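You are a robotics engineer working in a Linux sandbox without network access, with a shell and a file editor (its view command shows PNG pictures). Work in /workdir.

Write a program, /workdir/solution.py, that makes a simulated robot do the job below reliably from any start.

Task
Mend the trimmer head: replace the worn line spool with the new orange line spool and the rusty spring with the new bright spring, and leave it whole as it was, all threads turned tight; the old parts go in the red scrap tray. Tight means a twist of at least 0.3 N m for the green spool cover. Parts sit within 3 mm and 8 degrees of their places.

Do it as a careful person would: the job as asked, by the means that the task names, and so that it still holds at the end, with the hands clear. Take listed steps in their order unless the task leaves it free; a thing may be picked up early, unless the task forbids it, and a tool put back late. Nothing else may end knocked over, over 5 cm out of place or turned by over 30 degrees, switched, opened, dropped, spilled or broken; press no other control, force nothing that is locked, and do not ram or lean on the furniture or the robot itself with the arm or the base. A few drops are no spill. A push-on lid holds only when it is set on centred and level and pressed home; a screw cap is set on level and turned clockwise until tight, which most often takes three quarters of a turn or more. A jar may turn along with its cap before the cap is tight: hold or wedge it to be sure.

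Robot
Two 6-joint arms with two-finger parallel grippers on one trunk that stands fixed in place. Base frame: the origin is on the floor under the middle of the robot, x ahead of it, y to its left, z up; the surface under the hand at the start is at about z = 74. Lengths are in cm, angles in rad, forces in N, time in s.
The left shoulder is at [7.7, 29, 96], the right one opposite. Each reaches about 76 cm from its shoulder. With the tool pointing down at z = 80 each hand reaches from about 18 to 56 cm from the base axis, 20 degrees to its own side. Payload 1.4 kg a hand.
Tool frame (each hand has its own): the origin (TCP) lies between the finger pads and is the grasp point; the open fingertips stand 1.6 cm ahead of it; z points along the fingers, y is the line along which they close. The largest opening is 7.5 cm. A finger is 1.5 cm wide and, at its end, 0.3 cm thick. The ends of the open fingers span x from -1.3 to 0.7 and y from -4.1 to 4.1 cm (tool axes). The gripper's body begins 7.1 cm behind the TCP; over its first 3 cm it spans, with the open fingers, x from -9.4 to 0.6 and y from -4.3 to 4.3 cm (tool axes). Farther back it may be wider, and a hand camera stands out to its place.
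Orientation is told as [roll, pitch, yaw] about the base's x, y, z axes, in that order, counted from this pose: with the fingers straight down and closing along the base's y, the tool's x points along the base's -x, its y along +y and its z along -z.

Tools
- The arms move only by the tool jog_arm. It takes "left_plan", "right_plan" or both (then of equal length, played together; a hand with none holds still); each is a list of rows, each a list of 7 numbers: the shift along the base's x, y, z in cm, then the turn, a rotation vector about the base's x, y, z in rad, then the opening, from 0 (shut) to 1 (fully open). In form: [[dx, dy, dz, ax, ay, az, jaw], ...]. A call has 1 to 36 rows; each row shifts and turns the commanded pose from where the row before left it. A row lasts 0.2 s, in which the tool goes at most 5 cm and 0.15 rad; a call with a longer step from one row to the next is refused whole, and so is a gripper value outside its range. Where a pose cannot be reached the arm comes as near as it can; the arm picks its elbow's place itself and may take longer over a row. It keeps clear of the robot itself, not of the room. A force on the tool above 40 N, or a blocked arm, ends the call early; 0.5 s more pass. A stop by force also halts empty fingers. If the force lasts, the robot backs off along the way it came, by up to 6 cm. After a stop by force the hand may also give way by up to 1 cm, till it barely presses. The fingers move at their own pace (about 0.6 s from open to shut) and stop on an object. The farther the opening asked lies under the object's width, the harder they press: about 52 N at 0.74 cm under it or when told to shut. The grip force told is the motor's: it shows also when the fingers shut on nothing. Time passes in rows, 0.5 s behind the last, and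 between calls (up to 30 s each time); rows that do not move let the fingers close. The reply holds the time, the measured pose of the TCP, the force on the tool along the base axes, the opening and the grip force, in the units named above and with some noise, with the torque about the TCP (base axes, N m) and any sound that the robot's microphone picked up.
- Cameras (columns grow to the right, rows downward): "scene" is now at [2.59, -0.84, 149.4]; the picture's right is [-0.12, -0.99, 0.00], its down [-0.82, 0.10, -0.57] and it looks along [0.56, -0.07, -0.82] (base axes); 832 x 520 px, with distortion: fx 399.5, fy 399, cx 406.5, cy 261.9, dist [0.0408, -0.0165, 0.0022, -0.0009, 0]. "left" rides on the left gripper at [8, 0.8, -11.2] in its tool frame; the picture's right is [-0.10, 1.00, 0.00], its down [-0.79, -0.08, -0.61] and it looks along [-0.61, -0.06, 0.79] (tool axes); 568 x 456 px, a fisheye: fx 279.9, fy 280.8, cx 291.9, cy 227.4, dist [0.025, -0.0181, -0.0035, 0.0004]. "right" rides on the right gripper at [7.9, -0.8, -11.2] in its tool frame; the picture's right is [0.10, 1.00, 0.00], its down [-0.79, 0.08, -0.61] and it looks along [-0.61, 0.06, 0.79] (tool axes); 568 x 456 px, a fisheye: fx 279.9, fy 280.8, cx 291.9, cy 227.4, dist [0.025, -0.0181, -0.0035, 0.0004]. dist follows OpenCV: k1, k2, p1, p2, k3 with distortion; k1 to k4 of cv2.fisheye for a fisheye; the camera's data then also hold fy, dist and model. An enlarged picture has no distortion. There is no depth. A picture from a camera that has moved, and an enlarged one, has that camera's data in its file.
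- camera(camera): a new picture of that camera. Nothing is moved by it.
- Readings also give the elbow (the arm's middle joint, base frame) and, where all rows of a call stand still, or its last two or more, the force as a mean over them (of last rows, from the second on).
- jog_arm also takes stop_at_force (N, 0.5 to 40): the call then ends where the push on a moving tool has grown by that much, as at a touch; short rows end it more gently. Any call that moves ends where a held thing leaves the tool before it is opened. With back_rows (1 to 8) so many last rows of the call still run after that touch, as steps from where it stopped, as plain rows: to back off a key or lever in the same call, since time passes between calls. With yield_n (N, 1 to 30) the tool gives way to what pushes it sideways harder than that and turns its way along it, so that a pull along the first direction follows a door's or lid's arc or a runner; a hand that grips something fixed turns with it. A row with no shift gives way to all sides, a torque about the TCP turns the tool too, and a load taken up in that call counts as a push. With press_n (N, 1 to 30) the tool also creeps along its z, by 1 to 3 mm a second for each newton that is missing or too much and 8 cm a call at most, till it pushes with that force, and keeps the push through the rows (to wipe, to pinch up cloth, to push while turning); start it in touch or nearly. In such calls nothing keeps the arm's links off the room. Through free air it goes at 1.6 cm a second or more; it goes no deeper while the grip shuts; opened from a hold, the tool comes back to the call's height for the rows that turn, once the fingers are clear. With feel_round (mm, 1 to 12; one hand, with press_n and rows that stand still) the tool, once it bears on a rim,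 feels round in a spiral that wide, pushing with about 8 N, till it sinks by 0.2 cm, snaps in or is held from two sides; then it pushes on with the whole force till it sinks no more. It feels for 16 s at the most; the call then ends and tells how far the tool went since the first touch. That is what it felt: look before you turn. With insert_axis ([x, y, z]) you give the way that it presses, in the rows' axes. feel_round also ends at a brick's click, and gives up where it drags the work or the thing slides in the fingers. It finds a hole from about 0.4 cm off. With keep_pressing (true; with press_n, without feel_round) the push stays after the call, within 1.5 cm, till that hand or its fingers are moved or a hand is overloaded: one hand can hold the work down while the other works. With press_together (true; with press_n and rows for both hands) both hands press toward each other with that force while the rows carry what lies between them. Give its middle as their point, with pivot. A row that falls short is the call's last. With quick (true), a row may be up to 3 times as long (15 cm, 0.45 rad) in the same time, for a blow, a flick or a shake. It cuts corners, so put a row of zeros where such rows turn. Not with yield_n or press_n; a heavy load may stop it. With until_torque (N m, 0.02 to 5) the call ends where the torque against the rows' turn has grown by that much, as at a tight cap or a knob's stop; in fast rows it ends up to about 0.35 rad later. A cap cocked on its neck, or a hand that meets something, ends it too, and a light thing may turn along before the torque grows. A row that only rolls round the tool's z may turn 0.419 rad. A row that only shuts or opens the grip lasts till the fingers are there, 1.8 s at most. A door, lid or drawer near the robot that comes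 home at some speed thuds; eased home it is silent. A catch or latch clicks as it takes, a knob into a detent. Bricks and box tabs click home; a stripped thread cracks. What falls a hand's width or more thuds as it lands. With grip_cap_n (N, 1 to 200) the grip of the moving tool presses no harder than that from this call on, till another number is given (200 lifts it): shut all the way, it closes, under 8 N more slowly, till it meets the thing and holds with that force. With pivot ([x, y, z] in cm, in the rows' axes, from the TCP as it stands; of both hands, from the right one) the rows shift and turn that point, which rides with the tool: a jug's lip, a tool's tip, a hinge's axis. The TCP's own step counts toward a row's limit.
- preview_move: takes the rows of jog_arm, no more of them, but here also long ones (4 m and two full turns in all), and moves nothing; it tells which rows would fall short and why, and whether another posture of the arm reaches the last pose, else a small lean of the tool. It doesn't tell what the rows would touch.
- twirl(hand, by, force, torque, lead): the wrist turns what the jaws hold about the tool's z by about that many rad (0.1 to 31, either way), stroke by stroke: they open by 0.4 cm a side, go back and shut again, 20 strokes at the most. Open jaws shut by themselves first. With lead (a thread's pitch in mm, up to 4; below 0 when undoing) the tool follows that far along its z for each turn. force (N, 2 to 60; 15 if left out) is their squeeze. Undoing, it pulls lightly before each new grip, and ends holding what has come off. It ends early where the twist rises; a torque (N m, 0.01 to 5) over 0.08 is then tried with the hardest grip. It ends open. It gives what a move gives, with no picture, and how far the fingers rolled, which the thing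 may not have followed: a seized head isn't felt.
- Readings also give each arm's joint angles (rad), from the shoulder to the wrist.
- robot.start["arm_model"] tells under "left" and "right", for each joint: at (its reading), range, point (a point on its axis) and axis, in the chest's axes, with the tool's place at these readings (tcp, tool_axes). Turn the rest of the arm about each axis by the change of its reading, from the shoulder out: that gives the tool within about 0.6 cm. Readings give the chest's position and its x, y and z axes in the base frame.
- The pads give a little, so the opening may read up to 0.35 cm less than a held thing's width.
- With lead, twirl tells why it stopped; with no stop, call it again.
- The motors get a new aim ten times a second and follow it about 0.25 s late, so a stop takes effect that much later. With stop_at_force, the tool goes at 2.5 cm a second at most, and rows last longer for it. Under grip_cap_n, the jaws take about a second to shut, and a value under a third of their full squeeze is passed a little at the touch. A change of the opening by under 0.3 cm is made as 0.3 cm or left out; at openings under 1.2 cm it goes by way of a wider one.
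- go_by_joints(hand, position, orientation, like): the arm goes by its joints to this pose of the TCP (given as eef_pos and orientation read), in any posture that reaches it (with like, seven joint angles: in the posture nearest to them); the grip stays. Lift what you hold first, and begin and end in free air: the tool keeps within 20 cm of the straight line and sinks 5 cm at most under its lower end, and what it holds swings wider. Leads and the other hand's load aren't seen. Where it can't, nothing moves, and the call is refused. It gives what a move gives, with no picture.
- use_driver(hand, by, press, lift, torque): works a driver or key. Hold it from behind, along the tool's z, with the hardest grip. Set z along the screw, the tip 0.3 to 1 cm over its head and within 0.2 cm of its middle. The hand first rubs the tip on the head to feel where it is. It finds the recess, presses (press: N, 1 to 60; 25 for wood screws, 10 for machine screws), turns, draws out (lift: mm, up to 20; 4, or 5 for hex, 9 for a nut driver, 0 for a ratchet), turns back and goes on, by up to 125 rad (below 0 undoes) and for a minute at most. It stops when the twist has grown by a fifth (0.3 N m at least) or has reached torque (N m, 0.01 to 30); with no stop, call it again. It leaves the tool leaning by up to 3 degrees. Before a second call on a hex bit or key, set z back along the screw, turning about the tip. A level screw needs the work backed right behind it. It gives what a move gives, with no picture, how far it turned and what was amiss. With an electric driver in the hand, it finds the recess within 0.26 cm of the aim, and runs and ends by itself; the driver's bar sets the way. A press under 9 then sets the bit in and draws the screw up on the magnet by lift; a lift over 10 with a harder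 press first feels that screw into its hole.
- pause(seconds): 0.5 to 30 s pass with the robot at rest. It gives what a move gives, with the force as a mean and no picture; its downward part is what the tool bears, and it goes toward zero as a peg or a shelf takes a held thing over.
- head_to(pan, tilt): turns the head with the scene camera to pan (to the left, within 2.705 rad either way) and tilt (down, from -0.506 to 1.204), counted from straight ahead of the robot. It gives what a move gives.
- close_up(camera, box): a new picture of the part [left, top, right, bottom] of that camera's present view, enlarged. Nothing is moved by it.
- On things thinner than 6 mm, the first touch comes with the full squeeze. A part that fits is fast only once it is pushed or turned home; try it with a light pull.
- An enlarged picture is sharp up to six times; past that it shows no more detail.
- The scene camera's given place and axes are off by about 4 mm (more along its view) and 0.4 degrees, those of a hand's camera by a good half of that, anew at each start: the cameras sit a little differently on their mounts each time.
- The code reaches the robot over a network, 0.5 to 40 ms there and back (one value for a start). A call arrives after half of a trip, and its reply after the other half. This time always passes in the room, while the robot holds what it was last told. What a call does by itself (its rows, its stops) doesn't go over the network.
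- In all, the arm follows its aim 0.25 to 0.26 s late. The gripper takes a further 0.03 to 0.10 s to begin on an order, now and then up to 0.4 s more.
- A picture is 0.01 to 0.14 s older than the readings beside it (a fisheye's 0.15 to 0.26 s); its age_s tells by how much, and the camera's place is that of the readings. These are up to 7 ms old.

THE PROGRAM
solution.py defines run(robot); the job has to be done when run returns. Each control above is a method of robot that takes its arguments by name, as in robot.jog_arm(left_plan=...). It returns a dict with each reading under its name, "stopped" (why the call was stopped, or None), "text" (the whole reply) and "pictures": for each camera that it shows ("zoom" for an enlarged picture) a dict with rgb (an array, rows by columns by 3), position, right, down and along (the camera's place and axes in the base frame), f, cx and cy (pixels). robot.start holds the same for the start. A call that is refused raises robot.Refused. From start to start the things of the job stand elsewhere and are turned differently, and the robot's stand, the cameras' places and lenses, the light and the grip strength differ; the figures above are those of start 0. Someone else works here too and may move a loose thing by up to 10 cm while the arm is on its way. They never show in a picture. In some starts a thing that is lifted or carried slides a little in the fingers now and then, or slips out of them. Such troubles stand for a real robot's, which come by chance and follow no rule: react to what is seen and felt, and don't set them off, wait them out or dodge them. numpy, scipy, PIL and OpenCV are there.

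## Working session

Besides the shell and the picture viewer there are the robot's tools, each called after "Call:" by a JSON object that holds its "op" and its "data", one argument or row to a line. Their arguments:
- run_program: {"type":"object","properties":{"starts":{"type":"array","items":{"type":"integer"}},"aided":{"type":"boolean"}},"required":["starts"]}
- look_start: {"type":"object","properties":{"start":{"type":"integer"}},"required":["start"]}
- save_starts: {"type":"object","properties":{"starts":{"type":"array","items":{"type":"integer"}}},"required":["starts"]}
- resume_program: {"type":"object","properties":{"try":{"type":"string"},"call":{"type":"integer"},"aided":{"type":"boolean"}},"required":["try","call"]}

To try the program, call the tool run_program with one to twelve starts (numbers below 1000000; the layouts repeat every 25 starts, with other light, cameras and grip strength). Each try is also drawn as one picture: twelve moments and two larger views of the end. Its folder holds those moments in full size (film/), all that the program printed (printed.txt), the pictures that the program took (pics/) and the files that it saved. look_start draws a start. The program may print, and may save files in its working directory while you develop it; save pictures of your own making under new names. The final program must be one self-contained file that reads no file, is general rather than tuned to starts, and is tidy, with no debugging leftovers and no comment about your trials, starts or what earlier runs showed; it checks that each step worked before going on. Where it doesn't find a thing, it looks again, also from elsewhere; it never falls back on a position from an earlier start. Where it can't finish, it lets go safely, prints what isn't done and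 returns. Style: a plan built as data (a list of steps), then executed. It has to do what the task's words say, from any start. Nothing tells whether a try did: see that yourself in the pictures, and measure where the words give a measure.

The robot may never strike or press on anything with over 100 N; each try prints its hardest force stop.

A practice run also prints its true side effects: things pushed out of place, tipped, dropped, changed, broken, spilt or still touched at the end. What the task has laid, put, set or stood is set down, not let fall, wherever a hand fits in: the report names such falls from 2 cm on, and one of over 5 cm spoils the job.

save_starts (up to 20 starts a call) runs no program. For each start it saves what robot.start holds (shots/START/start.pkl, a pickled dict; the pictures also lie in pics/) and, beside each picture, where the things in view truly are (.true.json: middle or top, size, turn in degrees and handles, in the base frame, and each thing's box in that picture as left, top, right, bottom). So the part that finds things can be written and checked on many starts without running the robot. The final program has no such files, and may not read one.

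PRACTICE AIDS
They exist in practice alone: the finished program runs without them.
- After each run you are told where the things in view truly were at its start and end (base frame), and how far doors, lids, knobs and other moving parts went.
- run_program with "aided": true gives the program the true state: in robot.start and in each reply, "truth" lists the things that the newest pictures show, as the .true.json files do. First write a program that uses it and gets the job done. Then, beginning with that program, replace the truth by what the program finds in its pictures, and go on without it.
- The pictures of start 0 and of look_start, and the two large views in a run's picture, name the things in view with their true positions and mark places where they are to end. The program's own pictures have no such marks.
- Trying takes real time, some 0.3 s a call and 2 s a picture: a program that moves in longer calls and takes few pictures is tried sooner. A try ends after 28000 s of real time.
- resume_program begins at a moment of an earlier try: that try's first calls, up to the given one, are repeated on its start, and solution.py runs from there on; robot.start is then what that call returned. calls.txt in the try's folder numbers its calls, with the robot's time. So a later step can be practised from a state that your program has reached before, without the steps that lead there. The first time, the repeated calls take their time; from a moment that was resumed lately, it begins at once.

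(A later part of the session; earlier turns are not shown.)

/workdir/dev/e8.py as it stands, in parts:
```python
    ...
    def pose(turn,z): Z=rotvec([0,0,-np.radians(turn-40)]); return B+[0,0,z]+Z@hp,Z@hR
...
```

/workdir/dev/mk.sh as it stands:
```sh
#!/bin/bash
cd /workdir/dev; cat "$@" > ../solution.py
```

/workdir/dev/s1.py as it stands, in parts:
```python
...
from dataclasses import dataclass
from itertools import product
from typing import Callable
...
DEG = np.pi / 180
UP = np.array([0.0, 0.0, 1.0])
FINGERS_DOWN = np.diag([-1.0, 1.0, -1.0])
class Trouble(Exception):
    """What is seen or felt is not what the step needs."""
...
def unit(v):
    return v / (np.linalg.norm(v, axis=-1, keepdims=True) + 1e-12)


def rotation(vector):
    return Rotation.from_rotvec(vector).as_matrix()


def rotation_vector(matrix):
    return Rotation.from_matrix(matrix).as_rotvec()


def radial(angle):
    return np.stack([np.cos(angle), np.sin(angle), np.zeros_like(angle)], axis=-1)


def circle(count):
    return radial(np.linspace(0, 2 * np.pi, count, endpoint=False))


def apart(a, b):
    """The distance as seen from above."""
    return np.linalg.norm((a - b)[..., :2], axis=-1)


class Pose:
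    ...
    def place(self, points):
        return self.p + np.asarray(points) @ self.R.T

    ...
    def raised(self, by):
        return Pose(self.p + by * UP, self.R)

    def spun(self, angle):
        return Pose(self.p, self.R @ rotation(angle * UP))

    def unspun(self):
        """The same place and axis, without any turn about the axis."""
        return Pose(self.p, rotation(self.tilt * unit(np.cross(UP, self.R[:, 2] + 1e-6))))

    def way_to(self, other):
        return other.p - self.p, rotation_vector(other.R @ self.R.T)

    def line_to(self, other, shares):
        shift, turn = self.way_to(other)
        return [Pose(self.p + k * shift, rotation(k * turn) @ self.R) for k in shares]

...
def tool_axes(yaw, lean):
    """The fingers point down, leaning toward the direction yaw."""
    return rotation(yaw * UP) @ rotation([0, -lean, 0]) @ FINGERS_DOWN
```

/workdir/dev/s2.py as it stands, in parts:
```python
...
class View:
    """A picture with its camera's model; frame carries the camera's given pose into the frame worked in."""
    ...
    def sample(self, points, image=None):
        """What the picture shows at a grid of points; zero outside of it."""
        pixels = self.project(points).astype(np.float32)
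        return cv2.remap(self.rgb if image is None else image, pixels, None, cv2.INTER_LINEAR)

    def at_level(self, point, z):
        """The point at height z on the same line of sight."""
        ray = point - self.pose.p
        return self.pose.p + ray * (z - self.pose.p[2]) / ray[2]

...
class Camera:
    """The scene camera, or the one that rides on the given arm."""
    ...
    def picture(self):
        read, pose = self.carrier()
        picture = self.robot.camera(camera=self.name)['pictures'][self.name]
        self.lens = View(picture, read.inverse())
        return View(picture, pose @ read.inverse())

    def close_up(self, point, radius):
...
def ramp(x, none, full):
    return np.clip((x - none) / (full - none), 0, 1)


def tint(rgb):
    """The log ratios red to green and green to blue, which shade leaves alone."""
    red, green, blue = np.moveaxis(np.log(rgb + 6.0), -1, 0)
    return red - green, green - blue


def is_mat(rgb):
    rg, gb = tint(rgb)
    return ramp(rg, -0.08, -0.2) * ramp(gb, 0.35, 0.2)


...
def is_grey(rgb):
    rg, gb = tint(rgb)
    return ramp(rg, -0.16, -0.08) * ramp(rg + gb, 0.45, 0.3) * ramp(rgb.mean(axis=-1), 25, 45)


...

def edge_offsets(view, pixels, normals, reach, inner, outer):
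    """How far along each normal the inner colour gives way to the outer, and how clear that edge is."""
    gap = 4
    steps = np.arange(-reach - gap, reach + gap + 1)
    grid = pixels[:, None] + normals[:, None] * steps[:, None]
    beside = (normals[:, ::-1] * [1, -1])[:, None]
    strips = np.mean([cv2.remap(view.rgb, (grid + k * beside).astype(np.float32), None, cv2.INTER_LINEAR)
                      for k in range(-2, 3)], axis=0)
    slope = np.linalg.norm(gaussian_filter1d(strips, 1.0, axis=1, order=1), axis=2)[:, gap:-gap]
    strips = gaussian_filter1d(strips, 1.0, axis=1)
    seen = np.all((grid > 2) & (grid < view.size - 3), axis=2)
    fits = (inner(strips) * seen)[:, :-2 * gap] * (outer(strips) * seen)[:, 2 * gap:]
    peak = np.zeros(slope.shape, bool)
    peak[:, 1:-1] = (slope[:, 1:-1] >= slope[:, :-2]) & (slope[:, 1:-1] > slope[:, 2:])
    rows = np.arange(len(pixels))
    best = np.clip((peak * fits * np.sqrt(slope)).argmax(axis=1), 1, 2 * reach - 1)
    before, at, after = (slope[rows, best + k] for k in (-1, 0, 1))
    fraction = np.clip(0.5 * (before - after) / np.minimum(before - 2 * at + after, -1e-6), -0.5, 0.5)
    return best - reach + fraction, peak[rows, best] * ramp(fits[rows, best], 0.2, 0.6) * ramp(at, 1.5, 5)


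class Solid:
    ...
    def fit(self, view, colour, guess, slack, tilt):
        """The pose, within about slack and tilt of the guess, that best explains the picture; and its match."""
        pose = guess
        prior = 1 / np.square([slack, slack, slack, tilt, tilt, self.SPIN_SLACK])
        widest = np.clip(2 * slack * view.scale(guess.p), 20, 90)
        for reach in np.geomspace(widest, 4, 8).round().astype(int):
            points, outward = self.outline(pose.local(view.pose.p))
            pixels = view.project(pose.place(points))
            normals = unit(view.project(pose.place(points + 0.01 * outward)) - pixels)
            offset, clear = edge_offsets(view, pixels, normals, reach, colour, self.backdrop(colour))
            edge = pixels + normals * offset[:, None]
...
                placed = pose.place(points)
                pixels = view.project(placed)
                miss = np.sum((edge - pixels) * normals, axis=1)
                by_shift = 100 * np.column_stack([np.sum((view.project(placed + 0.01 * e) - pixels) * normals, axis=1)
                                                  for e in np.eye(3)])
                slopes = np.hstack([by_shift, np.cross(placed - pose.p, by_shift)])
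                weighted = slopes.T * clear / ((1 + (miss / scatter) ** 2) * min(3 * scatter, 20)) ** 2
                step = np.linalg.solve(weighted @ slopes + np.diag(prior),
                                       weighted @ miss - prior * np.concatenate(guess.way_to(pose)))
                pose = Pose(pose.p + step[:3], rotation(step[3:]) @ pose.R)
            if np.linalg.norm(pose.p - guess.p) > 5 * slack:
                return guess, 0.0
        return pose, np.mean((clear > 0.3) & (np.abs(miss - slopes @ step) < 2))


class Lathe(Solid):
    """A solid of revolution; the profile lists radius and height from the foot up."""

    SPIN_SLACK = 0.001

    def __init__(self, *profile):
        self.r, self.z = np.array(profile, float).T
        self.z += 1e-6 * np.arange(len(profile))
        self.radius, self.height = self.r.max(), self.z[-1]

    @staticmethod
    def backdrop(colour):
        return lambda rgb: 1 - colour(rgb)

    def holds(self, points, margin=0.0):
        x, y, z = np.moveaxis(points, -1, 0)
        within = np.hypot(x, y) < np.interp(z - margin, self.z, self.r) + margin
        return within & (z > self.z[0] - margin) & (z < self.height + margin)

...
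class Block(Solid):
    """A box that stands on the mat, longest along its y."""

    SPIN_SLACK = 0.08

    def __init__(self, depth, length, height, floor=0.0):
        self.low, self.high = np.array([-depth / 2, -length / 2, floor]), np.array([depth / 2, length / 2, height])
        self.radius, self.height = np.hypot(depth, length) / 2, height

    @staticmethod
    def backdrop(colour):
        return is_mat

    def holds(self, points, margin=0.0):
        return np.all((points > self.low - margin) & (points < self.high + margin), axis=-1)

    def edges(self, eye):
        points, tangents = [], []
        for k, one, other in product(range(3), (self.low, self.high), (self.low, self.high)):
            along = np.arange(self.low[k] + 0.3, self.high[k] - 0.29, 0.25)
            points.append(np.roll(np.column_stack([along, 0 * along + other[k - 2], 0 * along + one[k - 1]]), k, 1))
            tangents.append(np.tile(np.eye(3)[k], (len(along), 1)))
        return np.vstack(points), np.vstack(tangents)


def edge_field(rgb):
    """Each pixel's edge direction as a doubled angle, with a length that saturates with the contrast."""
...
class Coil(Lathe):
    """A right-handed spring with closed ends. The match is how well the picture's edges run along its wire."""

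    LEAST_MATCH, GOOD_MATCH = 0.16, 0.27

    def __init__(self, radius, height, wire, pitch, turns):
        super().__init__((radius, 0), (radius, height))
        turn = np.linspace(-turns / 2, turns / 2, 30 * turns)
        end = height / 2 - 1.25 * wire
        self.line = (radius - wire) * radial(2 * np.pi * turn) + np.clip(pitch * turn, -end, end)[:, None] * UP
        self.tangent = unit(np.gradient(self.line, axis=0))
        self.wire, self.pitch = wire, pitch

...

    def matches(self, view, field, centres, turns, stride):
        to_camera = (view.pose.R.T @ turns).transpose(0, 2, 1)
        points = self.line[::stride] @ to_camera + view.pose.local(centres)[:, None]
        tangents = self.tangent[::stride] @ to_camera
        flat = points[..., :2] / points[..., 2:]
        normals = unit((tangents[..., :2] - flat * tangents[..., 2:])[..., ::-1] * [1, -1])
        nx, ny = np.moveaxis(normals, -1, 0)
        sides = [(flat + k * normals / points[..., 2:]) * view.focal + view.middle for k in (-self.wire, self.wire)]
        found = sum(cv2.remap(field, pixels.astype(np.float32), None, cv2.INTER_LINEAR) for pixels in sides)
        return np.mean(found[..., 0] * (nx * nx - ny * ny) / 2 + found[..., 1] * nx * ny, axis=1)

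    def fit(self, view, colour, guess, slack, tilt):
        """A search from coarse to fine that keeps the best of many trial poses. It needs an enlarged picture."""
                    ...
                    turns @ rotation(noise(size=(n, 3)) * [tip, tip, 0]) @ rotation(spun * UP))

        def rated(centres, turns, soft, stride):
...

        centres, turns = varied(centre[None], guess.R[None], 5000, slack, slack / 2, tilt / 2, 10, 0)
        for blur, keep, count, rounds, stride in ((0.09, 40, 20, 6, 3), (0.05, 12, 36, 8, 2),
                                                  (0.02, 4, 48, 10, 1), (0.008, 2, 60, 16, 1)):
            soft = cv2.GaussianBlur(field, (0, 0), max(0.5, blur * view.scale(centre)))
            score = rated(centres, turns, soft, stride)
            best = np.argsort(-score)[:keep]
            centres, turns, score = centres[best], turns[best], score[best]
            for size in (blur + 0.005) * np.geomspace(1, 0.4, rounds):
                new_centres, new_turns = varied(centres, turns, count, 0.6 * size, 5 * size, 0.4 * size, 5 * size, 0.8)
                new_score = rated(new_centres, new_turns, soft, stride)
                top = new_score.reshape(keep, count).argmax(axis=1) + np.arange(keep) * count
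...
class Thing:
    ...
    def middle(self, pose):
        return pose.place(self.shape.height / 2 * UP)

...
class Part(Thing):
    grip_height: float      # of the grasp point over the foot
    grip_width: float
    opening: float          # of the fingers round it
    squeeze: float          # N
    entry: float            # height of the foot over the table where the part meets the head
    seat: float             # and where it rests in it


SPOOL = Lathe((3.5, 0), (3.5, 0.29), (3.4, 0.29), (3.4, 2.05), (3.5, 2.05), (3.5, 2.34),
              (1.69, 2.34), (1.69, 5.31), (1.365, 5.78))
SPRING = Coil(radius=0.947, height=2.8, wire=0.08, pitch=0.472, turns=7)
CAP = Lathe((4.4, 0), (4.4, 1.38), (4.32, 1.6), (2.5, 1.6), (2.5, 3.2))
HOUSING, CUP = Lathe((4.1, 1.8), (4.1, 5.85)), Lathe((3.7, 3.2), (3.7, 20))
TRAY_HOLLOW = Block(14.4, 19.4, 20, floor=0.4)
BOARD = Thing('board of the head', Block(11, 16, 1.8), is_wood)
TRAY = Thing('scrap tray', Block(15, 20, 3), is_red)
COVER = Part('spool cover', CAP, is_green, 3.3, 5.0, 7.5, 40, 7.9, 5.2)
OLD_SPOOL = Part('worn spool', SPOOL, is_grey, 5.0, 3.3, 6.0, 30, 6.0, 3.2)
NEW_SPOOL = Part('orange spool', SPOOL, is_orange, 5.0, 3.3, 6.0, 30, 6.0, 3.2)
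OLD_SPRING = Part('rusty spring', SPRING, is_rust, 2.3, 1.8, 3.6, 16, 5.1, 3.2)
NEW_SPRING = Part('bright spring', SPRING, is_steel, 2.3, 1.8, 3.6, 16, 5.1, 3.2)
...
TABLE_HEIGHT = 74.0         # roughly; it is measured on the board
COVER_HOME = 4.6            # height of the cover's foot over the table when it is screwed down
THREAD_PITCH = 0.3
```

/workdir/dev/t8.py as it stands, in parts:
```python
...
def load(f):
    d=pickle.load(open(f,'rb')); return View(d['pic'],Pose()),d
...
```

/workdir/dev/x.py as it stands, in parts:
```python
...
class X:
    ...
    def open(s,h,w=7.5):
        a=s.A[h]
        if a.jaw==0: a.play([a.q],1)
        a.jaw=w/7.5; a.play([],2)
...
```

```bash
cd /workdir/dev; python3 - <<'E'
s=open('s2.py').read()
s=s.replace("for scatter in (reach / 2, reach / 4, reach / 6):","for scatter in (reach, reach / 3, reach / 6):")
s=s.replace("((1 + (miss / scatter) ** 2) * 3 * scatter) ** 2","((1 + (miss / scatter) ** 2) * min(3 * scatter, 20)) ** 2")
s=s.replace("""            strayed = ((centres - centre) @ sight / slack) ** 2 + np.sum((turns[:, :, 2] - guess.R[:, 2]) ** 2, 1) / tilt**2
            return self.matches(view, soft, centres, turns, stride) - 0.002 * strayed
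""","""            sunk = (centres - centre) @ sight / slack
            tipped = np.linalg.norm(turns[:, :, 2] - guess.R[:, 2], axis=1) / tilt
            size = self.apparent_size(view, centres, turns) / self.apparent_size(view, centre, guess.R)
            return size * self.matches(view, soft, centres, turns, stride) - 0.004 * sunk**2 - 0.01 * tipped**2
""")
s=s.replace("""    def matches(self, view, field""","""    def apparent_size(self, view, centres, turns):
        rays = centres - view.pose.p
        end_on = np.abs(np.sum(unit(rays) * turns[..., 2], axis=-1))
        area = np.pi * self.radius**2 * end_on + 2 * self.radius * self.height * np.sqrt(1 - end_on**2)
        return np.sqrt(area) / np.linalg.norm(rays, axis=-1)

    def matches(self, view, field""")
s=s.replace("3000, slack, slack / 2, tilt, 10, 0","5000, slack, slack / 2, tilt / 2, 10, 0")
open('s2.py','w').write(s)
E
python3 t8.py; python3 - <<'E'
__name__='x'
exec(open('/workdir/dev/t8.py').read())
for f in ['013_start1/f0','012_start1/s0','013_start1/s2','013_start1/z4']:
    v,D=load(f'/workdir/runs/{f}.pkl'); B=BOARD.fit(v,Pose([51,3,74])) or Pose([51,3,74])
    for n,r,z in(('flange',3.1,5.54),('rim',3.85,5.85),('top',0.8,9)):
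        c=v.sample(B.place(r*circle(30)+z*UP)[None])[0]; rg,gb=tint(c); print(f,n,np.percentile(rg,[10,50,90]),np.percentile(gb,[10,50,90]),np.percentile(c.mean(1),[10,50,90]))
E
```

```text
       013_start1/held [-0.55  0.02 -0.45  1.12  0.17  0.69] spread [0.07 0.01 0.05 1.25 0.38 0.04] 0.11s
         013_start1/f0 [ 0.08 -0.39  0.42 -0.9   1.02  0.48] spread [1.15 1.   0.69 2.59 5.03 0.25] 0.10s
         012_start1/s0 [ 0.04 -0.41 -0.08 -2.65 -0.17  0.34] spread [0.76 0.3  0.71 4.69 3.18 0.12] 0.09s
         013_start1/z2 [-0.08 -0.08  0.05 -0.05 -0.09  0.4 ] spread [0.11 0.1  0.24 4.47 4.37 0.05] 0.25s
         013_start1/z3 [-0.15 -0.17  0.12  0.9   0.61  0.41] spread [0.04 0.03 0.02 0.28 0.24 0.04] 0.25s
         013_start1/z4 [ 0.02 -0.14  0.21  1.21  1.08  0.47] spread [0.01 0.02 0.02 0.22 0.35 0.02] 0.24s
         013_start1/s0 [-0.61 -0.05  0.36  1.56 -0.22  0.42] spread [0.21 0.02 0.33 1.04 1.03 0.05] 0.24s
   014_start1/bright_a [ 0.15  0.28 -0.27 -0.45 -2.11  0.32] spread [0.8  0.16 1.07 2.04 2.32 0.09] 0.27s
   014_start1/bright_b [-0.08  0.31 -0.16  1.   -0.83  0.42] spread [0.01 0.01 0.01 0.15 0.13 0.06] 0.27s
   014_start1/bright_c [ 0.02  0.34 -0.07  0.92 -0.78  0.4 ] spread [0.51 0.19 0.64 7.2  1.26 0.11] 0.28s
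   014_start1/bright_d [ 0.06  0.02  0.04  0.88 -0.8   0.45] spread [0.45 0.32 0.43 3.75 2.97 0.11] 0.26s
   014_start1/bright_e [ 0.11  0.11  0.07  0.83 -1.19  0.46] spread [0.02 0.02 0.02 0.11 0.2  0.05] 0.26s
   014_start1/bright_g [ 0.09 -0.06  0.23  0.39 -0.18  0.45] spread [0.07 0.05 0.36 5.09 2.95 0.06] 0.25s
   014_start1/bright_h [-0.41 -0.05  0.22 -0.99 -1.02  0.44] spread [0.49 0.05 0.76 1.79 1.85 0.03] 0.24s
   014_start1/bright_s [-0.1  -0.01 -0.37  1.3   0.86  0.38] spread [0.41 0.21 0.72 1.07 0.92 0.01] 0.27s
   014_start1/orange_a [ 0.08  0.59 -0.17 -0.54 -0.85  0.95] spread [0.01 0.   0.01 0.32 0.14 0.03] 0.09s
   014_start1/orange_b [ 0.06  0.58 -0.19 -0.67 -0.92  0.94] spread [0.02 0.   0.01 0.31 0.07 0.03] 0.09s
   014_start1/orange_c [ 0.09  0.34 -0.06 -0.21 -0.76  0.8 ] spread [0.02 0.01 0.01 0.37 0.12 0.01] 0.08s
   014_start1/orange_d [ 0.03  0.03  0.1  -0.07 -0.86  0.77] spread [0.03 0.02 0.02 0.6  0.41 0.01] 0.06s
   014_start1/orange_e [ 0.16  0.1   0.27  1.8  -1.9   0.62] spread [0.09 0.05 0.06 3.41 2.04 0.09] 0.07s
   014_start1/orange_f [ 0.04  0.03  0.1   0.05 -0.86  0.76] spread [0.07 0.05 0.02 2.06 1.27 0.03] 0.06s
   014_start1/orange_g [ 0.25  0.1   0.23 -0.97  0.53  0.51] spread [0.41 0.24 0.36 1.24 0.57 0.06] 0.08s
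   014_start1/orange_h [-0.11 -0.04 -0.28 -0.21 -0.24  0.49] spread [1.04 0.1  0.83 2.68 2.34 0.12] 0.08s
   014_start1/orange_s [ 0.17  0.11 -0.34 -0.61 -0.58  0.67] spread [0.16 0.11 0.39 1.2  1.02 0.02] 0.07s
    014_start1/cover_a [-0.04 -0.05  0.09 -0.2  -0.05  0.99] spread [0.01 0.01 0.02 0.2  0.26 0.02] 0.06s
    014_start1/cover_f [ 0.19  0.33  0.11 -0.87  0.15  0.66] spread [0.03 0.04 0.16 0.56 4.07 0.1 ] 0.05s
         012_start1/f2 [ 0.12  0.04  0.08  0.06 -0.22  0.75] spread [0.   0.02 0.02 0.97 0.31 0.04] 0.05s
       018_start0/head [-0.26  0.15  0.24  0.04 -0.37  0.97] spread [0.18 0.01 0.25 0.5  0.6  0.01] 0.05s
013_start1/f0 flange [0.05 0.06 0.08] [0.1  0.11 0.13] [56.63 70.9  77.6 ]
013_start1/f0 rim [0.03 0.06 0.15] [0.05 0.09 0.29] [28.5  32.47 70.93]
013_start1/f0 top [0.05 0.06 0.07] [0.1  0.11 0.12] [65.31 70.15 74.44]
012_start1/s0 flange [0.03 0.04 0.04] [0.05 0.05 0.06] [157.04 160.74 169.49]
012_start1/s0 rim [-0.09  0.01  0.03] [-0.    0.01  0.02] [74.01 80.07 85.89]
012_start1/s0 top [0.03 0.03 0.04] [0.05 0.06 0.06] [167.07 170.07 172.2 ]
013_start1/s2 flange [-0.04  0.    0.03] [-0.02  0.    0.05] [16.24 37.51 62.11]
013_start1/s2 rim [-0.01  0.01  0.02] [-0.01  0.    0.01] [68.77 73.34 78.3 ]
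013_start1/s2 top [-0.07 -0.    0.02] [-0.02 -0.    0.03] [19.36 29.75 57.36]
013_start1/z4 flange [-0.03  0.02  0.09] [0.04 0.08 0.17] [ 6.93 16.08 23.55]
013_start1/z4 rim [0.02 0.05 0.2 ] [0.04 0.07 0.34] [32.59 38.89 44.79]
013_start1/z4 top [0.52 0.61 0.67] [0.51 0.72 0.84] [24.68 33.3  36.66]
```

```bash
cd /workdir/dev; python3 - <<'E'
s=open('s2.py').read()
s=s.replace("""((0.09, 40, 20, 6, 3), (0.05, 12, 36, 8, 2),
                                                  (0.02, 4, 48, 10, 1), (0.008, 2, 60, 16, 1)):""","self.STAGES:")
s=s.replace("""    LEAST_MATCH, GOOD_MATCH = 0.16, 0.27
""","""    LEAST_MATCH, GOOD_MATCH = 0.2, 0.33
    STAGES = (  # blur, poses kept, variations of each, rounds, stride along the wire
        (0.08, 200, 6, 4, 4), (0.035, 160, 9, 8, 4), (0.022, 40, 18, 10, 2), (0.014, 8, 36, 10, 1), (0.008, 2, 60, 14, 1))
""")
s=s.replace("""    fits = (inner(strips) * seen)[:, :-2 * gap] * (outer(strips) * seen)[:, 2 * gap:]""","""    fits = border(strips[:, :-2 * gap], strips[:, 2 * gap:]) * seen[:, :-2 * gap] * seen[:, 2 * gap:]""")
s=s.replace('''def edge_offsets(view, pixels, normals, reach, inner, outer):
    """How far along each normal the inner colour gives way to the outer, and how clear that edge is."""''','''def edge_offsets(view, pixels, normals, reach, border):
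    """How far along each normal an edge lies whose two colours suit border, and how clear it is."""''')
s=s.replace("reach, colour, self.backdrop(colour))","reach, partial(self.border, colour))")
s=s.replace("""    def backdrop(colour):
        return lambda rgb: 1 - colour(rgb)
""","""    def border(colour, inner, outer):
        darker = ramp((outer.sum(axis=-1) + 20) / (inner.sum(axis=-1) + 20), 0.6, 0.45)
        return colour(inner) * np.maximum(1 - colour(outer), darker * is_grey(inner))
""")
s=s.replace("""    def backdrop(colour):
        return is_mat
""","""    def border(colour, inner, outer):
        return colour(inner) * is_mat(outer)
""")
open('s2.py','w').write(s)
s=open('s1.py').read(); s=s.replace("from itertools","from functools import partial\nfrom itertools"); open('s1.py','w').write(s)
E
python3 t8.py | head -15
```

```text
       013_start1/held [-0.55  0.02 -0.45  1.11  0.17  0.69] spread [0.07 0.01 0.05 1.24 0.37 0.04] 0.14s
         013_start1/f0 [ 0.08 -0.39  0.42 -0.9   1.02  0.48] spread [1.14 1.25 0.67 2.31 4.94 0.26] 0.13s
         012_start1/s0 [ 0.04 -0.05 -0.44 -0.29 -0.1   0.56] spread [0.41 0.05 0.56 0.2  0.36 0.05] 0.11s
         013_start1/z2 [-0.1  -0.11  0.05  0.36  0.67  0.41] spread [0.03 0.04 0.03 0.78 0.87 0.03] 0.46s
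         013_start1/z3 [-0.14 -0.16  0.13  0.61  0.64  0.42] spread [0.02 0.02 0.01 0.42 0.35 0.04] 0.48s
         013_start1/z4 [ 0.03 -0.13  0.21  1.03  1.01  0.47] spread [0.03 0.03 0.02 0.19 0.2  0.02] 0.47s
         013_start1/s0 [-0.39 -0.04  0.03  1.69 -0.24  0.42] spread [0.34 0.03 0.52 1.2  1.16 0.05] 0.47s
   014_start1/bright_a [-0.01  0.25 -0.17  0.53 -0.54  0.39] spread [0.02 0.01 0.02 0.19 0.24 0.03] 0.49s
   014_start1/bright_b [-0.1   0.31 -0.14  0.83 -0.75  0.42] spread [0.02 0.01 0.02 0.21 0.22 0.06] 0.49s
   014_start1/bright_c [ 0.06  0.32 -0.1   1.12 -0.76  0.4 ] spread [0.54 0.2  0.63 5.11 0.16 0.07] 0.48s
   014_start1/bright_d [ 0.05  0.02  0.05  0.91 -0.64  0.45] spread [0.02 0.01 0.02 0.37 0.13 0.07] 0.45s
   014_start1/bright_e [ 0.11  0.1   0.08  0.74 -1.02  0.46] spread [0.02 0.01 0.02 0.12 0.17 0.05] 0.49s
   014_start1/bright_g [ 0.1  -0.07  0.22  0.36 -0.05  0.45] spread [0.03 0.01 0.36 4.96 2.38 0.04] 0.50s
   014_start1/bright_h [-0.29 -0.04  0.04 -0.9  -0.96  0.44] spread [0.74 0.06 1.14 2.11 1.12 0.02] 0.45s
   014_start1/bright_s [ 0.    0.04 -0.34  0.04  0.11  0.38] spread [0.51 0.27 0.73 1.5  1.01 0.01] 0.46s
```

```bash
cd /workdir/dev; cat > s3.py <<'E'
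# ---------------------------------------------------------------- the arms

class Chain:
    """The kinematics of an arm's six moving joints."""

    MOVING = [0, 1, 3, 4, 5, 6]
    LEAST_ELBOW_BEND = 0.4

    def __init__(self, model, chest):
        self.at = np.array(model['at'])[self.MOVING]
        self.low, self.high = (np.array(model['range'])[self.MOVING] + [0.03, -0.03]).T
        self.low[2] = self.LEAST_ELBOW_BEND
        self.points = np.array(model['point'])[self.MOVING] + chest
        self.axes = unit(np.array(model['axis'])[self.MOVING])
        self.tool = Pose(np.add(model['tcp'], chest), rotation(rotation_vector(np.transpose(model['tool_axes']))))

    def bearing(self, point):
        x, y, _ = point - self.points[0]
        return np.arctan2(y, x)

    def forward(self, joints):
        """The tool's pose, and how it changes with each joint."""
        link, axes, points = Pose(), [], []
        for axis, point, angle in zip(self.axes, self.points, joints - self.at):
            axes.append(link.R @ axis)
            points.append(link.place(point))
            turn = cv2.Rodrigues(axis * angle)[0]
            link = link @ Pose(point - turn @ point, turn)
        tool = link @ self.tool
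        return tool, np.hstack([np.cross(axes, tool.p - points), axes]).T

    def inverse(self, pose, joints=None):
        """The joint angles that come nearest to the pose, and whether they reach it."""
        if joints is None:
            joints = np.array([self.bearing(pose.p) * self.axes[0, 2], 0.9, 1.8, 0.6, np.pi / 2, 0])
        weight = np.array([1, 1, 1, 20, 20, 20])
        for _ in range(30):
            tool, slopes = self.forward(joints)
            miss = np.concatenate(tool.way_to(pose)) * weight
            if np.linalg.norm(miss) < 0.01:
                return joints, True
            slopes = slopes * weight[:, None]
            urge = slopes.T @ miss
            slopes = slopes * ~((joints <= self.low) & (urge < 0) | (joints >= self.high) & (urge > 0))
            step = np.linalg.solve(slopes.T @ slopes + np.eye(6), slopes.T @ miss)
            if np.abs(step).max() < 1e-4:
                break
            joints = np.clip(joints + step * min(1, 0.4 / np.abs(step).max()), self.low, self.high)
        return joints, np.linalg.norm(miss) < 0.05


class Arm:
    """An arm with soft joints. Each joint is aimed ahead of where it is to be by the lag that its friction causes."""

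    FRICTION_LAG = np.array([7, 28, 14, 12, 8, 8]) * 1e-3
    WIDEST = 7.5

    def __init__(self, robot, name):
        self.robot, self.name = robot, name
        self.chain = Chain(robot.start['arm_model'][name], robot.start['chest position'])
        self.camera = Camera(robot, name, self)
        self.note(robot.start)
        self.aim, self.lag, self.jaw = self.joints, self.FRICTION_LAG, 1.0
        self.error = Pose(-0.4 * UP)        # the shift and turn from the tool's pose as read to where it is seen
        self.load, self.hold = None, None   # the part carried, and the tool's pose in that part's frame
        self.base = self.chain.points[0] * [1, 1, 0]
        aside = np.sign(self.base[1]) * 50 * DEG
        self.parking = Pose(self.base + 22 * radial(aside) + (TABLE_HEIGHT + 26) * UP, tool_axes(aside, 0))

    def note(self, reply):
        axes = Rotation.from_euler('xyz', reply[self.name + '_orientation']).as_matrix() @ FINGERS_DOWN
        self.read = Pose(reply[self.name + '_eef_pos'], axes)
        self.joints = self.chain.inverse(self.read, np.array(reply[self.name + '_joint angles'])[Chain.MOVING])[0]
        self.width, self.torque = reply[self.name + '_width'], np.array(reply[self.name + '_torque'])

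    @property
    def pose(self):
        return Pose(self.read.p + self.error.p, self.error.R @ self.read.R)

    def correct(self, pose):
        """Takes it that the tool truly is at this pose."""
        self.error = Pose(pose.p - self.read.p, pose.R @ self.read.R.T)

    def solve(self, pose, near=None):
        return self.chain.inverse(Pose(pose.p - self.error.p, self.error.R.T @ pose.R), near)

    def can_reach(self, pose):
        joints, reached = self.solve(pose)
        spare = np.array([0.05, 0.05, 0.2, 0.05, 0.05, 0.05])
        return reached and np.all((joints > self.chain.low + spare) & (joints < self.chain.high - spare))

    def rest(self):
        self.note(self.robot.pause(seconds=0.5))

    def play(self, aims, still_rows=1, **options):
        rows, last = [], self.chain.forward(self.aim)[0]
        for aim in aims:
            pose = self.chain.forward(aim)[0]
            shift, turn = last.way_to(pose)
            count = int(max(np.linalg.norm(shift) / 4.9, np.linalg.norm(turn) / 0.145)) + 1
            rows += [(np.r_[shift, turn] / count).tolist() + [self.jaw]] * count
            last, self.aim = pose, aim
        rows += [[0, 0, 0, 0, 0, 0, self.jaw]] * still_rows
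        for k in range(0, len(rows), 36):
            reply = self.robot.jog_arm(**{self.name + '_plan': rows[k:k + 36]}, **options)
            self.note(reply)
            if reply['stopped']:
                self.aim = self.joints
                raise Trouble(f"the {self.name} arm was stopped: {reply['stopped']}")

    def follow(self, poses):
        """Moves through the poses; gives the way that each joint last ran, or 0 where it hardly did."""
        joints, lead = self.joints, np.clip(self.aim - self.joints, -self.lag, self.lag)
        aims, run = [], np.zeros(6)
        for pose in poses:
            step = self.solve(pose, joints)[0] - joints
            joints, lead = joints + step, np.clip(lead + 8 * step, -self.lag, self.lag)
            run = np.where(run * step >= 0, run + step, step)
            aims.append(joints + lead)
        self.play(aims, still_rows=2)
        return np.sign(run) * (np.abs(run) > 0.008)

    def slide(self, pose, pace):
        """A straight move, eased at both ends, that may end in touch. The pace is in cm a row."""
        shift, turn = self.pose.way_to(pose)
        count = int(1.3 * max(np.linalg.norm(shift) / pace, np.linalg.norm(turn) / 0.11)) + 2
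        phase = np.linspace(0, 2 * np.pi, count + 1)[1:]
        return self.follow(self.pose.line_to(pose, (phase - 0.6 * np.sin(phase)) / (2 * np.pi)))

    def go(self, pose, pace=3.0):
        """A straight move through free air. What it misses by corrects the reckoning of the aim and the lag."""
        heading = self.slide(pose, pace)
        surplus = np.abs(heading) * (self.aim - self.joints) - heading * self.lag
        self.aim = self.aim - 0.5 * np.clip(surplus, -0.03, 0.03)
        self.lag = np.clip(self.lag + 0.15 * heading * surplus, 0.5 * self.FRICTION_LAG, 1.8 * self.FRICTION_LAG)

    def settle(self, pose, within):
        """Nudges the joints until the tool is that near to the pose."""
        weight = np.array([1, 1, 0.7, 8, 8, 5])
        for _ in range(8):
            shift, turn = self.pose.way_to(pose)
            if np.linalg.norm(shift * [1, 1, 0.5]) < within and np.linalg.norm(turn) < 0.02:
                break
            slopes = self.chain.forward(self.joints)[1] * weight[:, None]
            step = np.linalg.solve(slopes.T @ slopes + 20 * np.eye(6), slopes.T @ (np.r_[shift, turn] * weight))
            lead = self.aim - self.joints
            lead = np.clip(lead + 200 * self.FRICTION_LAG * step, np.minimum(lead, -self.lag), np.maximum(lead, self.lag))
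            self.play([np.clip(self.joints + 0.8 * step, self.chain.low, self.chain.high) + lead])

    def grips(self, part):
        return self.jaw == 0 and abs(self.width - part.grip_width) < 0.45

    def grip(self, part):
        self.jaw = 0.0
        self.play([], still_rows=3, grip_cap_n=part.squeeze)
        if not self.grips(part):
            self.rest()
        if not self.grips(part):
            raise Trouble(f'the fingers shut to {self.width} cm, not on the {part.name}')

    def open(self, width):
        if self.jaw == 0:
            self.play([self.joints])    # stop pushing first, or the arm springs forward
        self.jaw, self.load = width / self.WIDEST, None
        self.play([], still_rows=2)


def hand_points(opening):
    """Points that mark the room taken by the fingers, the gripper's body and its camera, in the tool's frame."""
    fingers = [(x * min(1, (2.4 - z) / 3), side * (opening / 2 + 0.3 + 0.15 * (1.6 - z)), z)
               for x, side, z in product((-1.3, 0.7), (-1, 1), np.linspace(1.6, -7.1, 9))]
    body = product(np.linspace(-9.4, 0.6, 5), np.linspace(-4.5, 4.5, 5), (-7.1, -10))
    camera = product((6, 8, 10), (-2.8, 0, 2.8), (-9, -11.2, -13.5))
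    return np.array([*fingers, *body, *camera])


E
cat > s4.py <<'E'
# ---------------------------------------------------------------- what is on the table

CELL = 0.25
PLAN_XY = np.stack(np.meshgrid(np.arange(10, 105, CELL), np.arange(-90, 90, CELL), indexing='ij'), axis=-1)


def disc(width):
    size = 2 * round(width / CELL / 2) + 1
    return cv2.getStructuringElement(cv2.MORPH_ELLIPSE, (size, size))


def patches(mask):
    return cv2.findContours(mask.astype(np.uint8), cv2.RETR_EXTERNAL, cv2.CHAIN_APPROX_SIMPLE)[0]


def filled(outlines):
    return cv2.drawContours(np.zeros(PLAN_XY.shape[:2], np.uint8), outlines, -1, 1, cv2.FILLED) > 0


def inset(mask):
    """How far each cell lies inside the mask."""
    return CELL * cv2.distanceTransform(mask.astype(np.uint8), cv2.DIST_L2, 5)


class Bench:
    """Finds the things on the table and keeps track of where they stand."""

    def __init__(self, robot):
        self.robot = robot
        self.camera = Camera(robot, 'scene')
        self.known = {}
        self.table = TABLE_HEIGHT
        self.gaze = None
        self.bare = self.worktop = np.ones(PLAN_XY.shape[:2], bool)
        self.clutter = np.zeros(PLAN_XY.shape[:2])  # the height of what has nothing to do with the job

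    @property
    def cells(self):
        return np.dstack([PLAN_XY, np.full(PLAN_XY.shape[:2], self.table)])

    def overview(self, pan=0.0):
        if pan != self.gaze:
            self.robot.head_to(pan=pan, tilt=0.95)
            self.robot.pause(seconds=0.5)
            self.gaze = pan
        view = self.camera.picture()
        mat = is_mat(cv2.GaussianBlur(view.sample(self.cells), (0, 0), 1)) > 0.5
        self.bare = cv2.morphologyEx(mat.astype(np.uint8), cv2.MORPH_CLOSE, disc(1.5)) > 0
        return view

    def map_clutter(self):
        """Marks the large things on the mat that are not of the job, such as the leaflet, as steep and tall."""
        mats = [patch for patch in patches(self.bare) if cv2.contourArea(patch) * CELL**2 > 300]
        if not mats:
            raise Trouble('the table is not to be seen')
        top = inset(filled([cv2.convexHull(np.vstack(mats))])) > 1
        other = top & ~self.bare
        for thing, pose in self.known.items():
            other &= ~thing.shape.holds(pose.local(self.cells), 2.5)
        other = cv2.morphologyEx(other.astype(np.uint8), cv2.MORPH_OPEN, disc(3))
        large = filled([patch for patch in patches(other) if cv2.contourArea(patch) * CELL**2 > 600])
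        self.worktop, self.clutter = top & ~large, np.minimum(4 * inset(large), 30)

    def candidates(self, view, thing):
        """Poses on the table, likeliest first, on whose line of sight the thing may be."""
        if thing.shape is SPRING:
            return self.busy_spots(view)
        mask = (thing.colour(cv2.GaussianBlur(view.sample(self.cells), (0, 0), 1)) > 0.5) & self.worktop
        mask = cv2.morphologyEx(mask.astype(np.uint8), cv2.MORPH_OPEN, disc(1))
        found = []
        for patch in patches(mask):
            corners = PLAN_XY[0, 0] + CELL * cv2.boxPoints(cv2.minAreaRect(patch))[:, ::-1]
            short, long = sorted(np.diff(corners[:3], axis=0), key=np.linalg.norm)
            sizes = np.linalg.norm([short, long], axis=1)
            misfit = np.abs(np.log((sizes + CELL) / thing.shape.footprint)).sum()
            yaw = (np.arctan2(short[1], short[0]) + np.pi / 2) % np.pi - np.pi / 2
            if misfit < 1.5:
                found.append((misfit, Pose([*corners.mean(axis=0), self.table], rotation(yaw * UP))))
        return [pose for _, pose in sorted(found, key=lambda pair: pair[0])[:3]]

    def busy_spots(self, view):
        """Where edges crowd on a patch the size of a spring."""
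        edges = np.linalg.norm(edge_field(view.rgb), axis=2)
        edges = view.sample(self.cells, cv2.GaussianBlur(edges, (0, 0), 0.7))
        edges = cv2.morphologyEx(cv2.morphologyEx(edges, cv2.MORPH_CLOSE, disc(0.5)), cv2.MORPH_OPEN, disc(1.5))
        busy = cv2.GaussianBlur(edges, (0, 0), 0.6 / CELL) - cv2.GaussianBlur(edges, (0, 0), 2 / CELL)
        busy *= self.worktop
        peaks = (busy == cv2.dilate(busy, disc(5))) & (busy > 0.02)
        return [Pose(p) for p in self.cells[peaks][np.argsort(-busy[peaks])[:8]]]

    def support(self, thing, point):
        """The height of what the thing would rest on there."""
        if thing in PARTS and BOARD in self.known:
            from_head = apart(point, self.known[BOARD].p)
            if from_head < (CUP.radius if thing.shape is SPRING else 1.5):
                return self.table + thing.seat
            for under, height in ((BOARD, BOARD.shape.height), (TRAY, TRAY_HOLLOW.low[2])):
                if under in self.known and under.shape.holds(self.known[under].local(point) * [1, 1, 0] + UP):
                    return self.table + height
        return self.table

    def inspect(self, camera, thing, guess, attitudes=()):
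        """The thing's pose from a close-up of the guess, or None. The other attitudes are tried if need be."""
        view = camera.close_up(thing.middle(guess), thing.shape.radius + 3)
        pose, match = thing.shape.fit(view, thing.colour, guess, 0.6, 0.03)
        if match < thing.shape.GOOD_MATCH:
            for attitude in attitudes:
                fallen = Pose(thing.middle(guess), attitude) @ Pose(-thing.shape.height / 2 * UP)
                other, other_match = thing.shape.fit(view, thing.colour, fallen, 0.8, 0.3)
                if other_match > 1.1 * match:
                    pose, match = other, other_match / 1.1
        return pose if match >= thing.shape.LEAST_MATCH else None

    def search(self, camera, view, thing):
        """Looks for the thing in the view; True if it is found."""
        for spot in self.candidates(view, thing):
            half = thing.shape.height / 2
            level = self.support(thing, view.at_level(spot.p, self.table + getattr(thing, 'seat', 0) + half))
            level = self.support(thing, view.at_level(spot.p, level + half))
            guess = Pose(view.at_level(spot.p, level + half) - half * UP, spot.R)
            pose = self.inspect(camera, thing, guess, thing.shape.FALLEN)
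            if pose:
                self.record(view, thing, pose)
                return True
        return False

    def confirm(self, view, thing):
        """Whether the thing is where it was last seen or put."""
        pose = thing in self.known and self.inspect(self.camera, thing, self.known[thing])
        if pose:
            self.record(view, thing, pose)
        return bool(pose)

    def record(self, view, thing, pose):
        """Notes a sighting. Distance is seen poorly, so a thing that stands is put on its support."""
        level = self.support(thing, pose.p)
        if thing is BOARD:
            self.table = level = pose.p[2]
        if pose.tilt < 5 * DEG and abs(pose.p[2] - level) < 1.2:
            half = thing.shape.height / 2
            yaw = rotation_vector(pose.R) * UP * (thing not in PARTS)
            pose = Pose(view.at_level(thing.middle(pose), level + half) - half * UP, rotation(yaw))
        self.known[thing] = pose

    def seat_of(self, part):
        return Pose(self.known[BOARD].p).raised(part.seat)

    def place_of(self, part):
        """'head' or 'mat' where the part stands properly there, 'tray' where it is in the tray, else None."""
        pose = self.known[part]
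        if TRAY_HOLLOW.holds(self.known[TRAY].local(part.middle(pose)) + 4 * UP, -0.7 * part.shape.radius):
            return 'tray'
        if pose.tilt < 5 * DEG:
            if np.linalg.norm(pose.p - self.seat_of(part).p) < (0.8 if part is COVER else 0.3):
                return 'head'
            if abs(pose.p[2] - self.table) < 0.5:
                return 'mat'
        return None

    def blocked(self, points, margin, but=None):
        """Whether any of the points comes within the margin of the table or of something on it."""
        cell = np.clip((points[:, :2] - PLAN_XY[0, 0]) / CELL, 0, np.subtract(self.clutter.shape, 1)).astype(int)
        hit = points[:, 2] < self.table + self.clutter[tuple(cell.T)] + margin
        for thing, pose in self.known.items():
            if thing is not but:
                local = pose.local(points)
                inside = thing.shape.holds(local, margin)
                if thing is TRAY:
                    inside &= ~TRAY_HOLLOW.holds(local, -margin)
                if thing is BOARD:
                    inside |= HOUSING.holds(local, margin) & ~CUP.holds(local, -margin)
                hit |= inside
        return hit.any()

    def room(self, points, part):
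        """The gap that the part would leave to the nearest other part, at each of the points."""
        gaps = [apart(points, other.middle(self.known[other])) - other.shape.radius
                for other in PARTS if other is not part and other in self.known]
        return np.min(gaps, axis=0) - part.shape.radius

    def spots(self, part, place):
        """Where the part can stand in that place, best first."""
        if place == 'head':
            return [self.seat_of(part)]
        if place == 'tray':
            local = np.array(list(product(range(-5, 6), range(-8, 9), [TRAY_HOLLOW.low[2]])))
            points = self.known[TRAY].place(local)
            to_wall = np.min(TRAY_HOLLOW.high[:2] - np.abs(local[:, :2]), axis=1) - part.shape.radius
            room = np.minimum(to_wall, self.room(points, part))
            cost = apart(points, self.known[BOARD].p) - 20 * np.minimum(room, 6 - part.shape.radius)
            usable = room > 0.8
        else:
            points, head = self.cells[::12, ::12].reshape(-1, 3), self.known[BOARD].p
            room = np.minimum(inset(self.bare)[::12, ::12].ravel() - part.shape.radius, self.room(points, part))
            cost = apart(points, head - 14 * unit(head * [1, 1, 0])) - 2 * np.minimum(room, 6)
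            usable = room > 3
        return [Pose(p) for p in points[usable][np.argsort(cost[usable])[:25]]]


E
cat > s5.py <<'E'
# ---------------------------------------------------------------- handling

HOVER = 4.5             # height over a grasp from which the hand looks
ATTEMPTS = 5
TIGHT = 0.45            # N m beyond the twist of free running, which leaves room for the reading's error


class Job:
    def __init__(self, robot):
        self.bench = Bench(robot)
        self.known = self.bench.known
        self.arms = [Arm(robot, 'left'), Arm(robot, 'right')]

    # ------------------------------------------------------------ getting about

    def travel(self, arm, goal):
        """Up, across and down, no higher than it takes to clear what stands between."""
        points = hand_points(max(arm.width, 0))
        if arm.load:
            points = np.vstack([points, arm.hold.local(arm.load.shape.skin())])
        for level in np.arange(min(arm.pose.p[2], goal.p[2], self.bench.table + 18), self.bench.table + 18.1, 0.5):
            start, end = (pose.raised(max(0, level - pose.p[2])) for pose in (arm.pose, goal))
            swept = np.vstack([pose.place(points) for pose in start.line_to(end, np.linspace(0, 1, 30))])
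            if not self.bench.blocked(swept, 1.5, but=arm.load):
                break
        for pose, pace in ((start, 0.8), (end, 3.0), (goal, 1.2)):
            shift, turn = arm.pose.way_to(pose)
            if np.linalg.norm(shift) > 0.3 or np.linalg.norm(turn) > 0.05:
                arm.go(pose, pace)

    def park(self):
        for arm in self.arms:
            if np.linalg.norm(arm.pose.p - arm.parking.p) > 2:
                self.travel(arm, arm.parking)

    def nearest_first(self, point):
        return sorted(self.arms, key=lambda arm: apart(point, arm.base))

    # ------------------------------------------------------------ looking

    def other_views(self):
        """Pictures from elsewhere: with the head turned, then from each hand held over the table."""
        for pan in (0.4, -0.4):
            yield self.bench.camera, self.bench.overview(pan)
        for arm in self.arms:
            for yaw in np.sign(arm.base[1]) * np.array([20, -15, -50]) * DEG:
                point = arm.base + 40 * radial(yaw) + (self.bench.table + 20) * UP
                self.travel(arm, Pose(point, tool_axes(yaw, 0)))
                yield arm.camera, arm.camera.picture()
            self.park()

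    def find(self, *things):
        """Looks, with the arms out of the way, where these things are now."""
        self.park()
        view = self.bench.overview()
        for thing in things:
            if not self.bench.confirm(view, thing) and not self.bench.search(self.bench.camera, view, thing):
                if not any(self.bench.search(camera, other, thing) for camera, other in self.other_views()):
                    raise Trouble(f'the {thing.name} is not to be seen')
                self.park()
                view = self.bench.overview()

    def take_bearings(self, arm):
        """Corrects the arm's readings by how its camera sees the board; gives that view."""
        board = self.known[BOARD]
        view = arm.camera.close_up(board.p + 2 * UP, 10)
        seen = BOARD.fit(view, board, slack=1.2)
        if not seen:
            raise Trouble(f'the {arm.name} hand does not see the board')
        correction = board @ seen.inverse()
        arm.correct(correction @ arm.pose)
        view.pose = correction @ view.pose
        return view

    def sight(self, arm, part, guess, slack, tilt=0.07):
        view = arm.camera.close_up(part.middle(guess), part.shape.radius + 3)
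        pose = part.fit(view, guess, slack, tilt)
        if not pose:
            raise Trouble(f'the {arm.name} hand does not see the {part.name} where it was')
        return pose.unspun()

    def check_hold(self, arm):
        """Feels that the load is still there, and sees how it sits between the fingers."""
        if not arm.grips(arm.load):
            raise Trouble(f'the {arm.load.name} has slipped from the grip')
        seen = self.sight(arm, arm.load, arm.pose @ arm.hold.inverse(), slack=0.5, tilt=0.1)
        seen = arm.pose.inverse() @ seen
        axes = tool_axes(0, np.arctan2(-seen.R[0, 2], -seen.R[2, 2]))
        arm.hold = Pose(-axes @ seen.p, axes)

    # ------------------------------------------------------------ choosing how to hold

    def stance(self, arm, part, pose, hold):
        """The pose, spun so that the arm can hold the part there in this way and clear all else; or None."""
        bearing = arm.chain.bearing(pose.p)
        easy = tool_axes(bearing, 20 * DEG)
        options = sorted((pose.unspun().spun(bearing + k * 15 * DEG) for k in range(24)),
                         key=lambda option: -np.sum((option @ hold).R * easy))
        for spare, option in product((2, 0), options[:7]):
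            tool = option @ hold
            if (not self.bench.blocked(tool.place(hand_points(part.opening + spare)), 0.3, but=part)
                    and arm.can_reach(tool) and arm.can_reach(tool.raised(HOVER))):
                return option
        return None

    def routes(self, part, pose, place, leans):
        """The ways to take the part from the pose to the place in one grip: arm, hold, first and last pose."""
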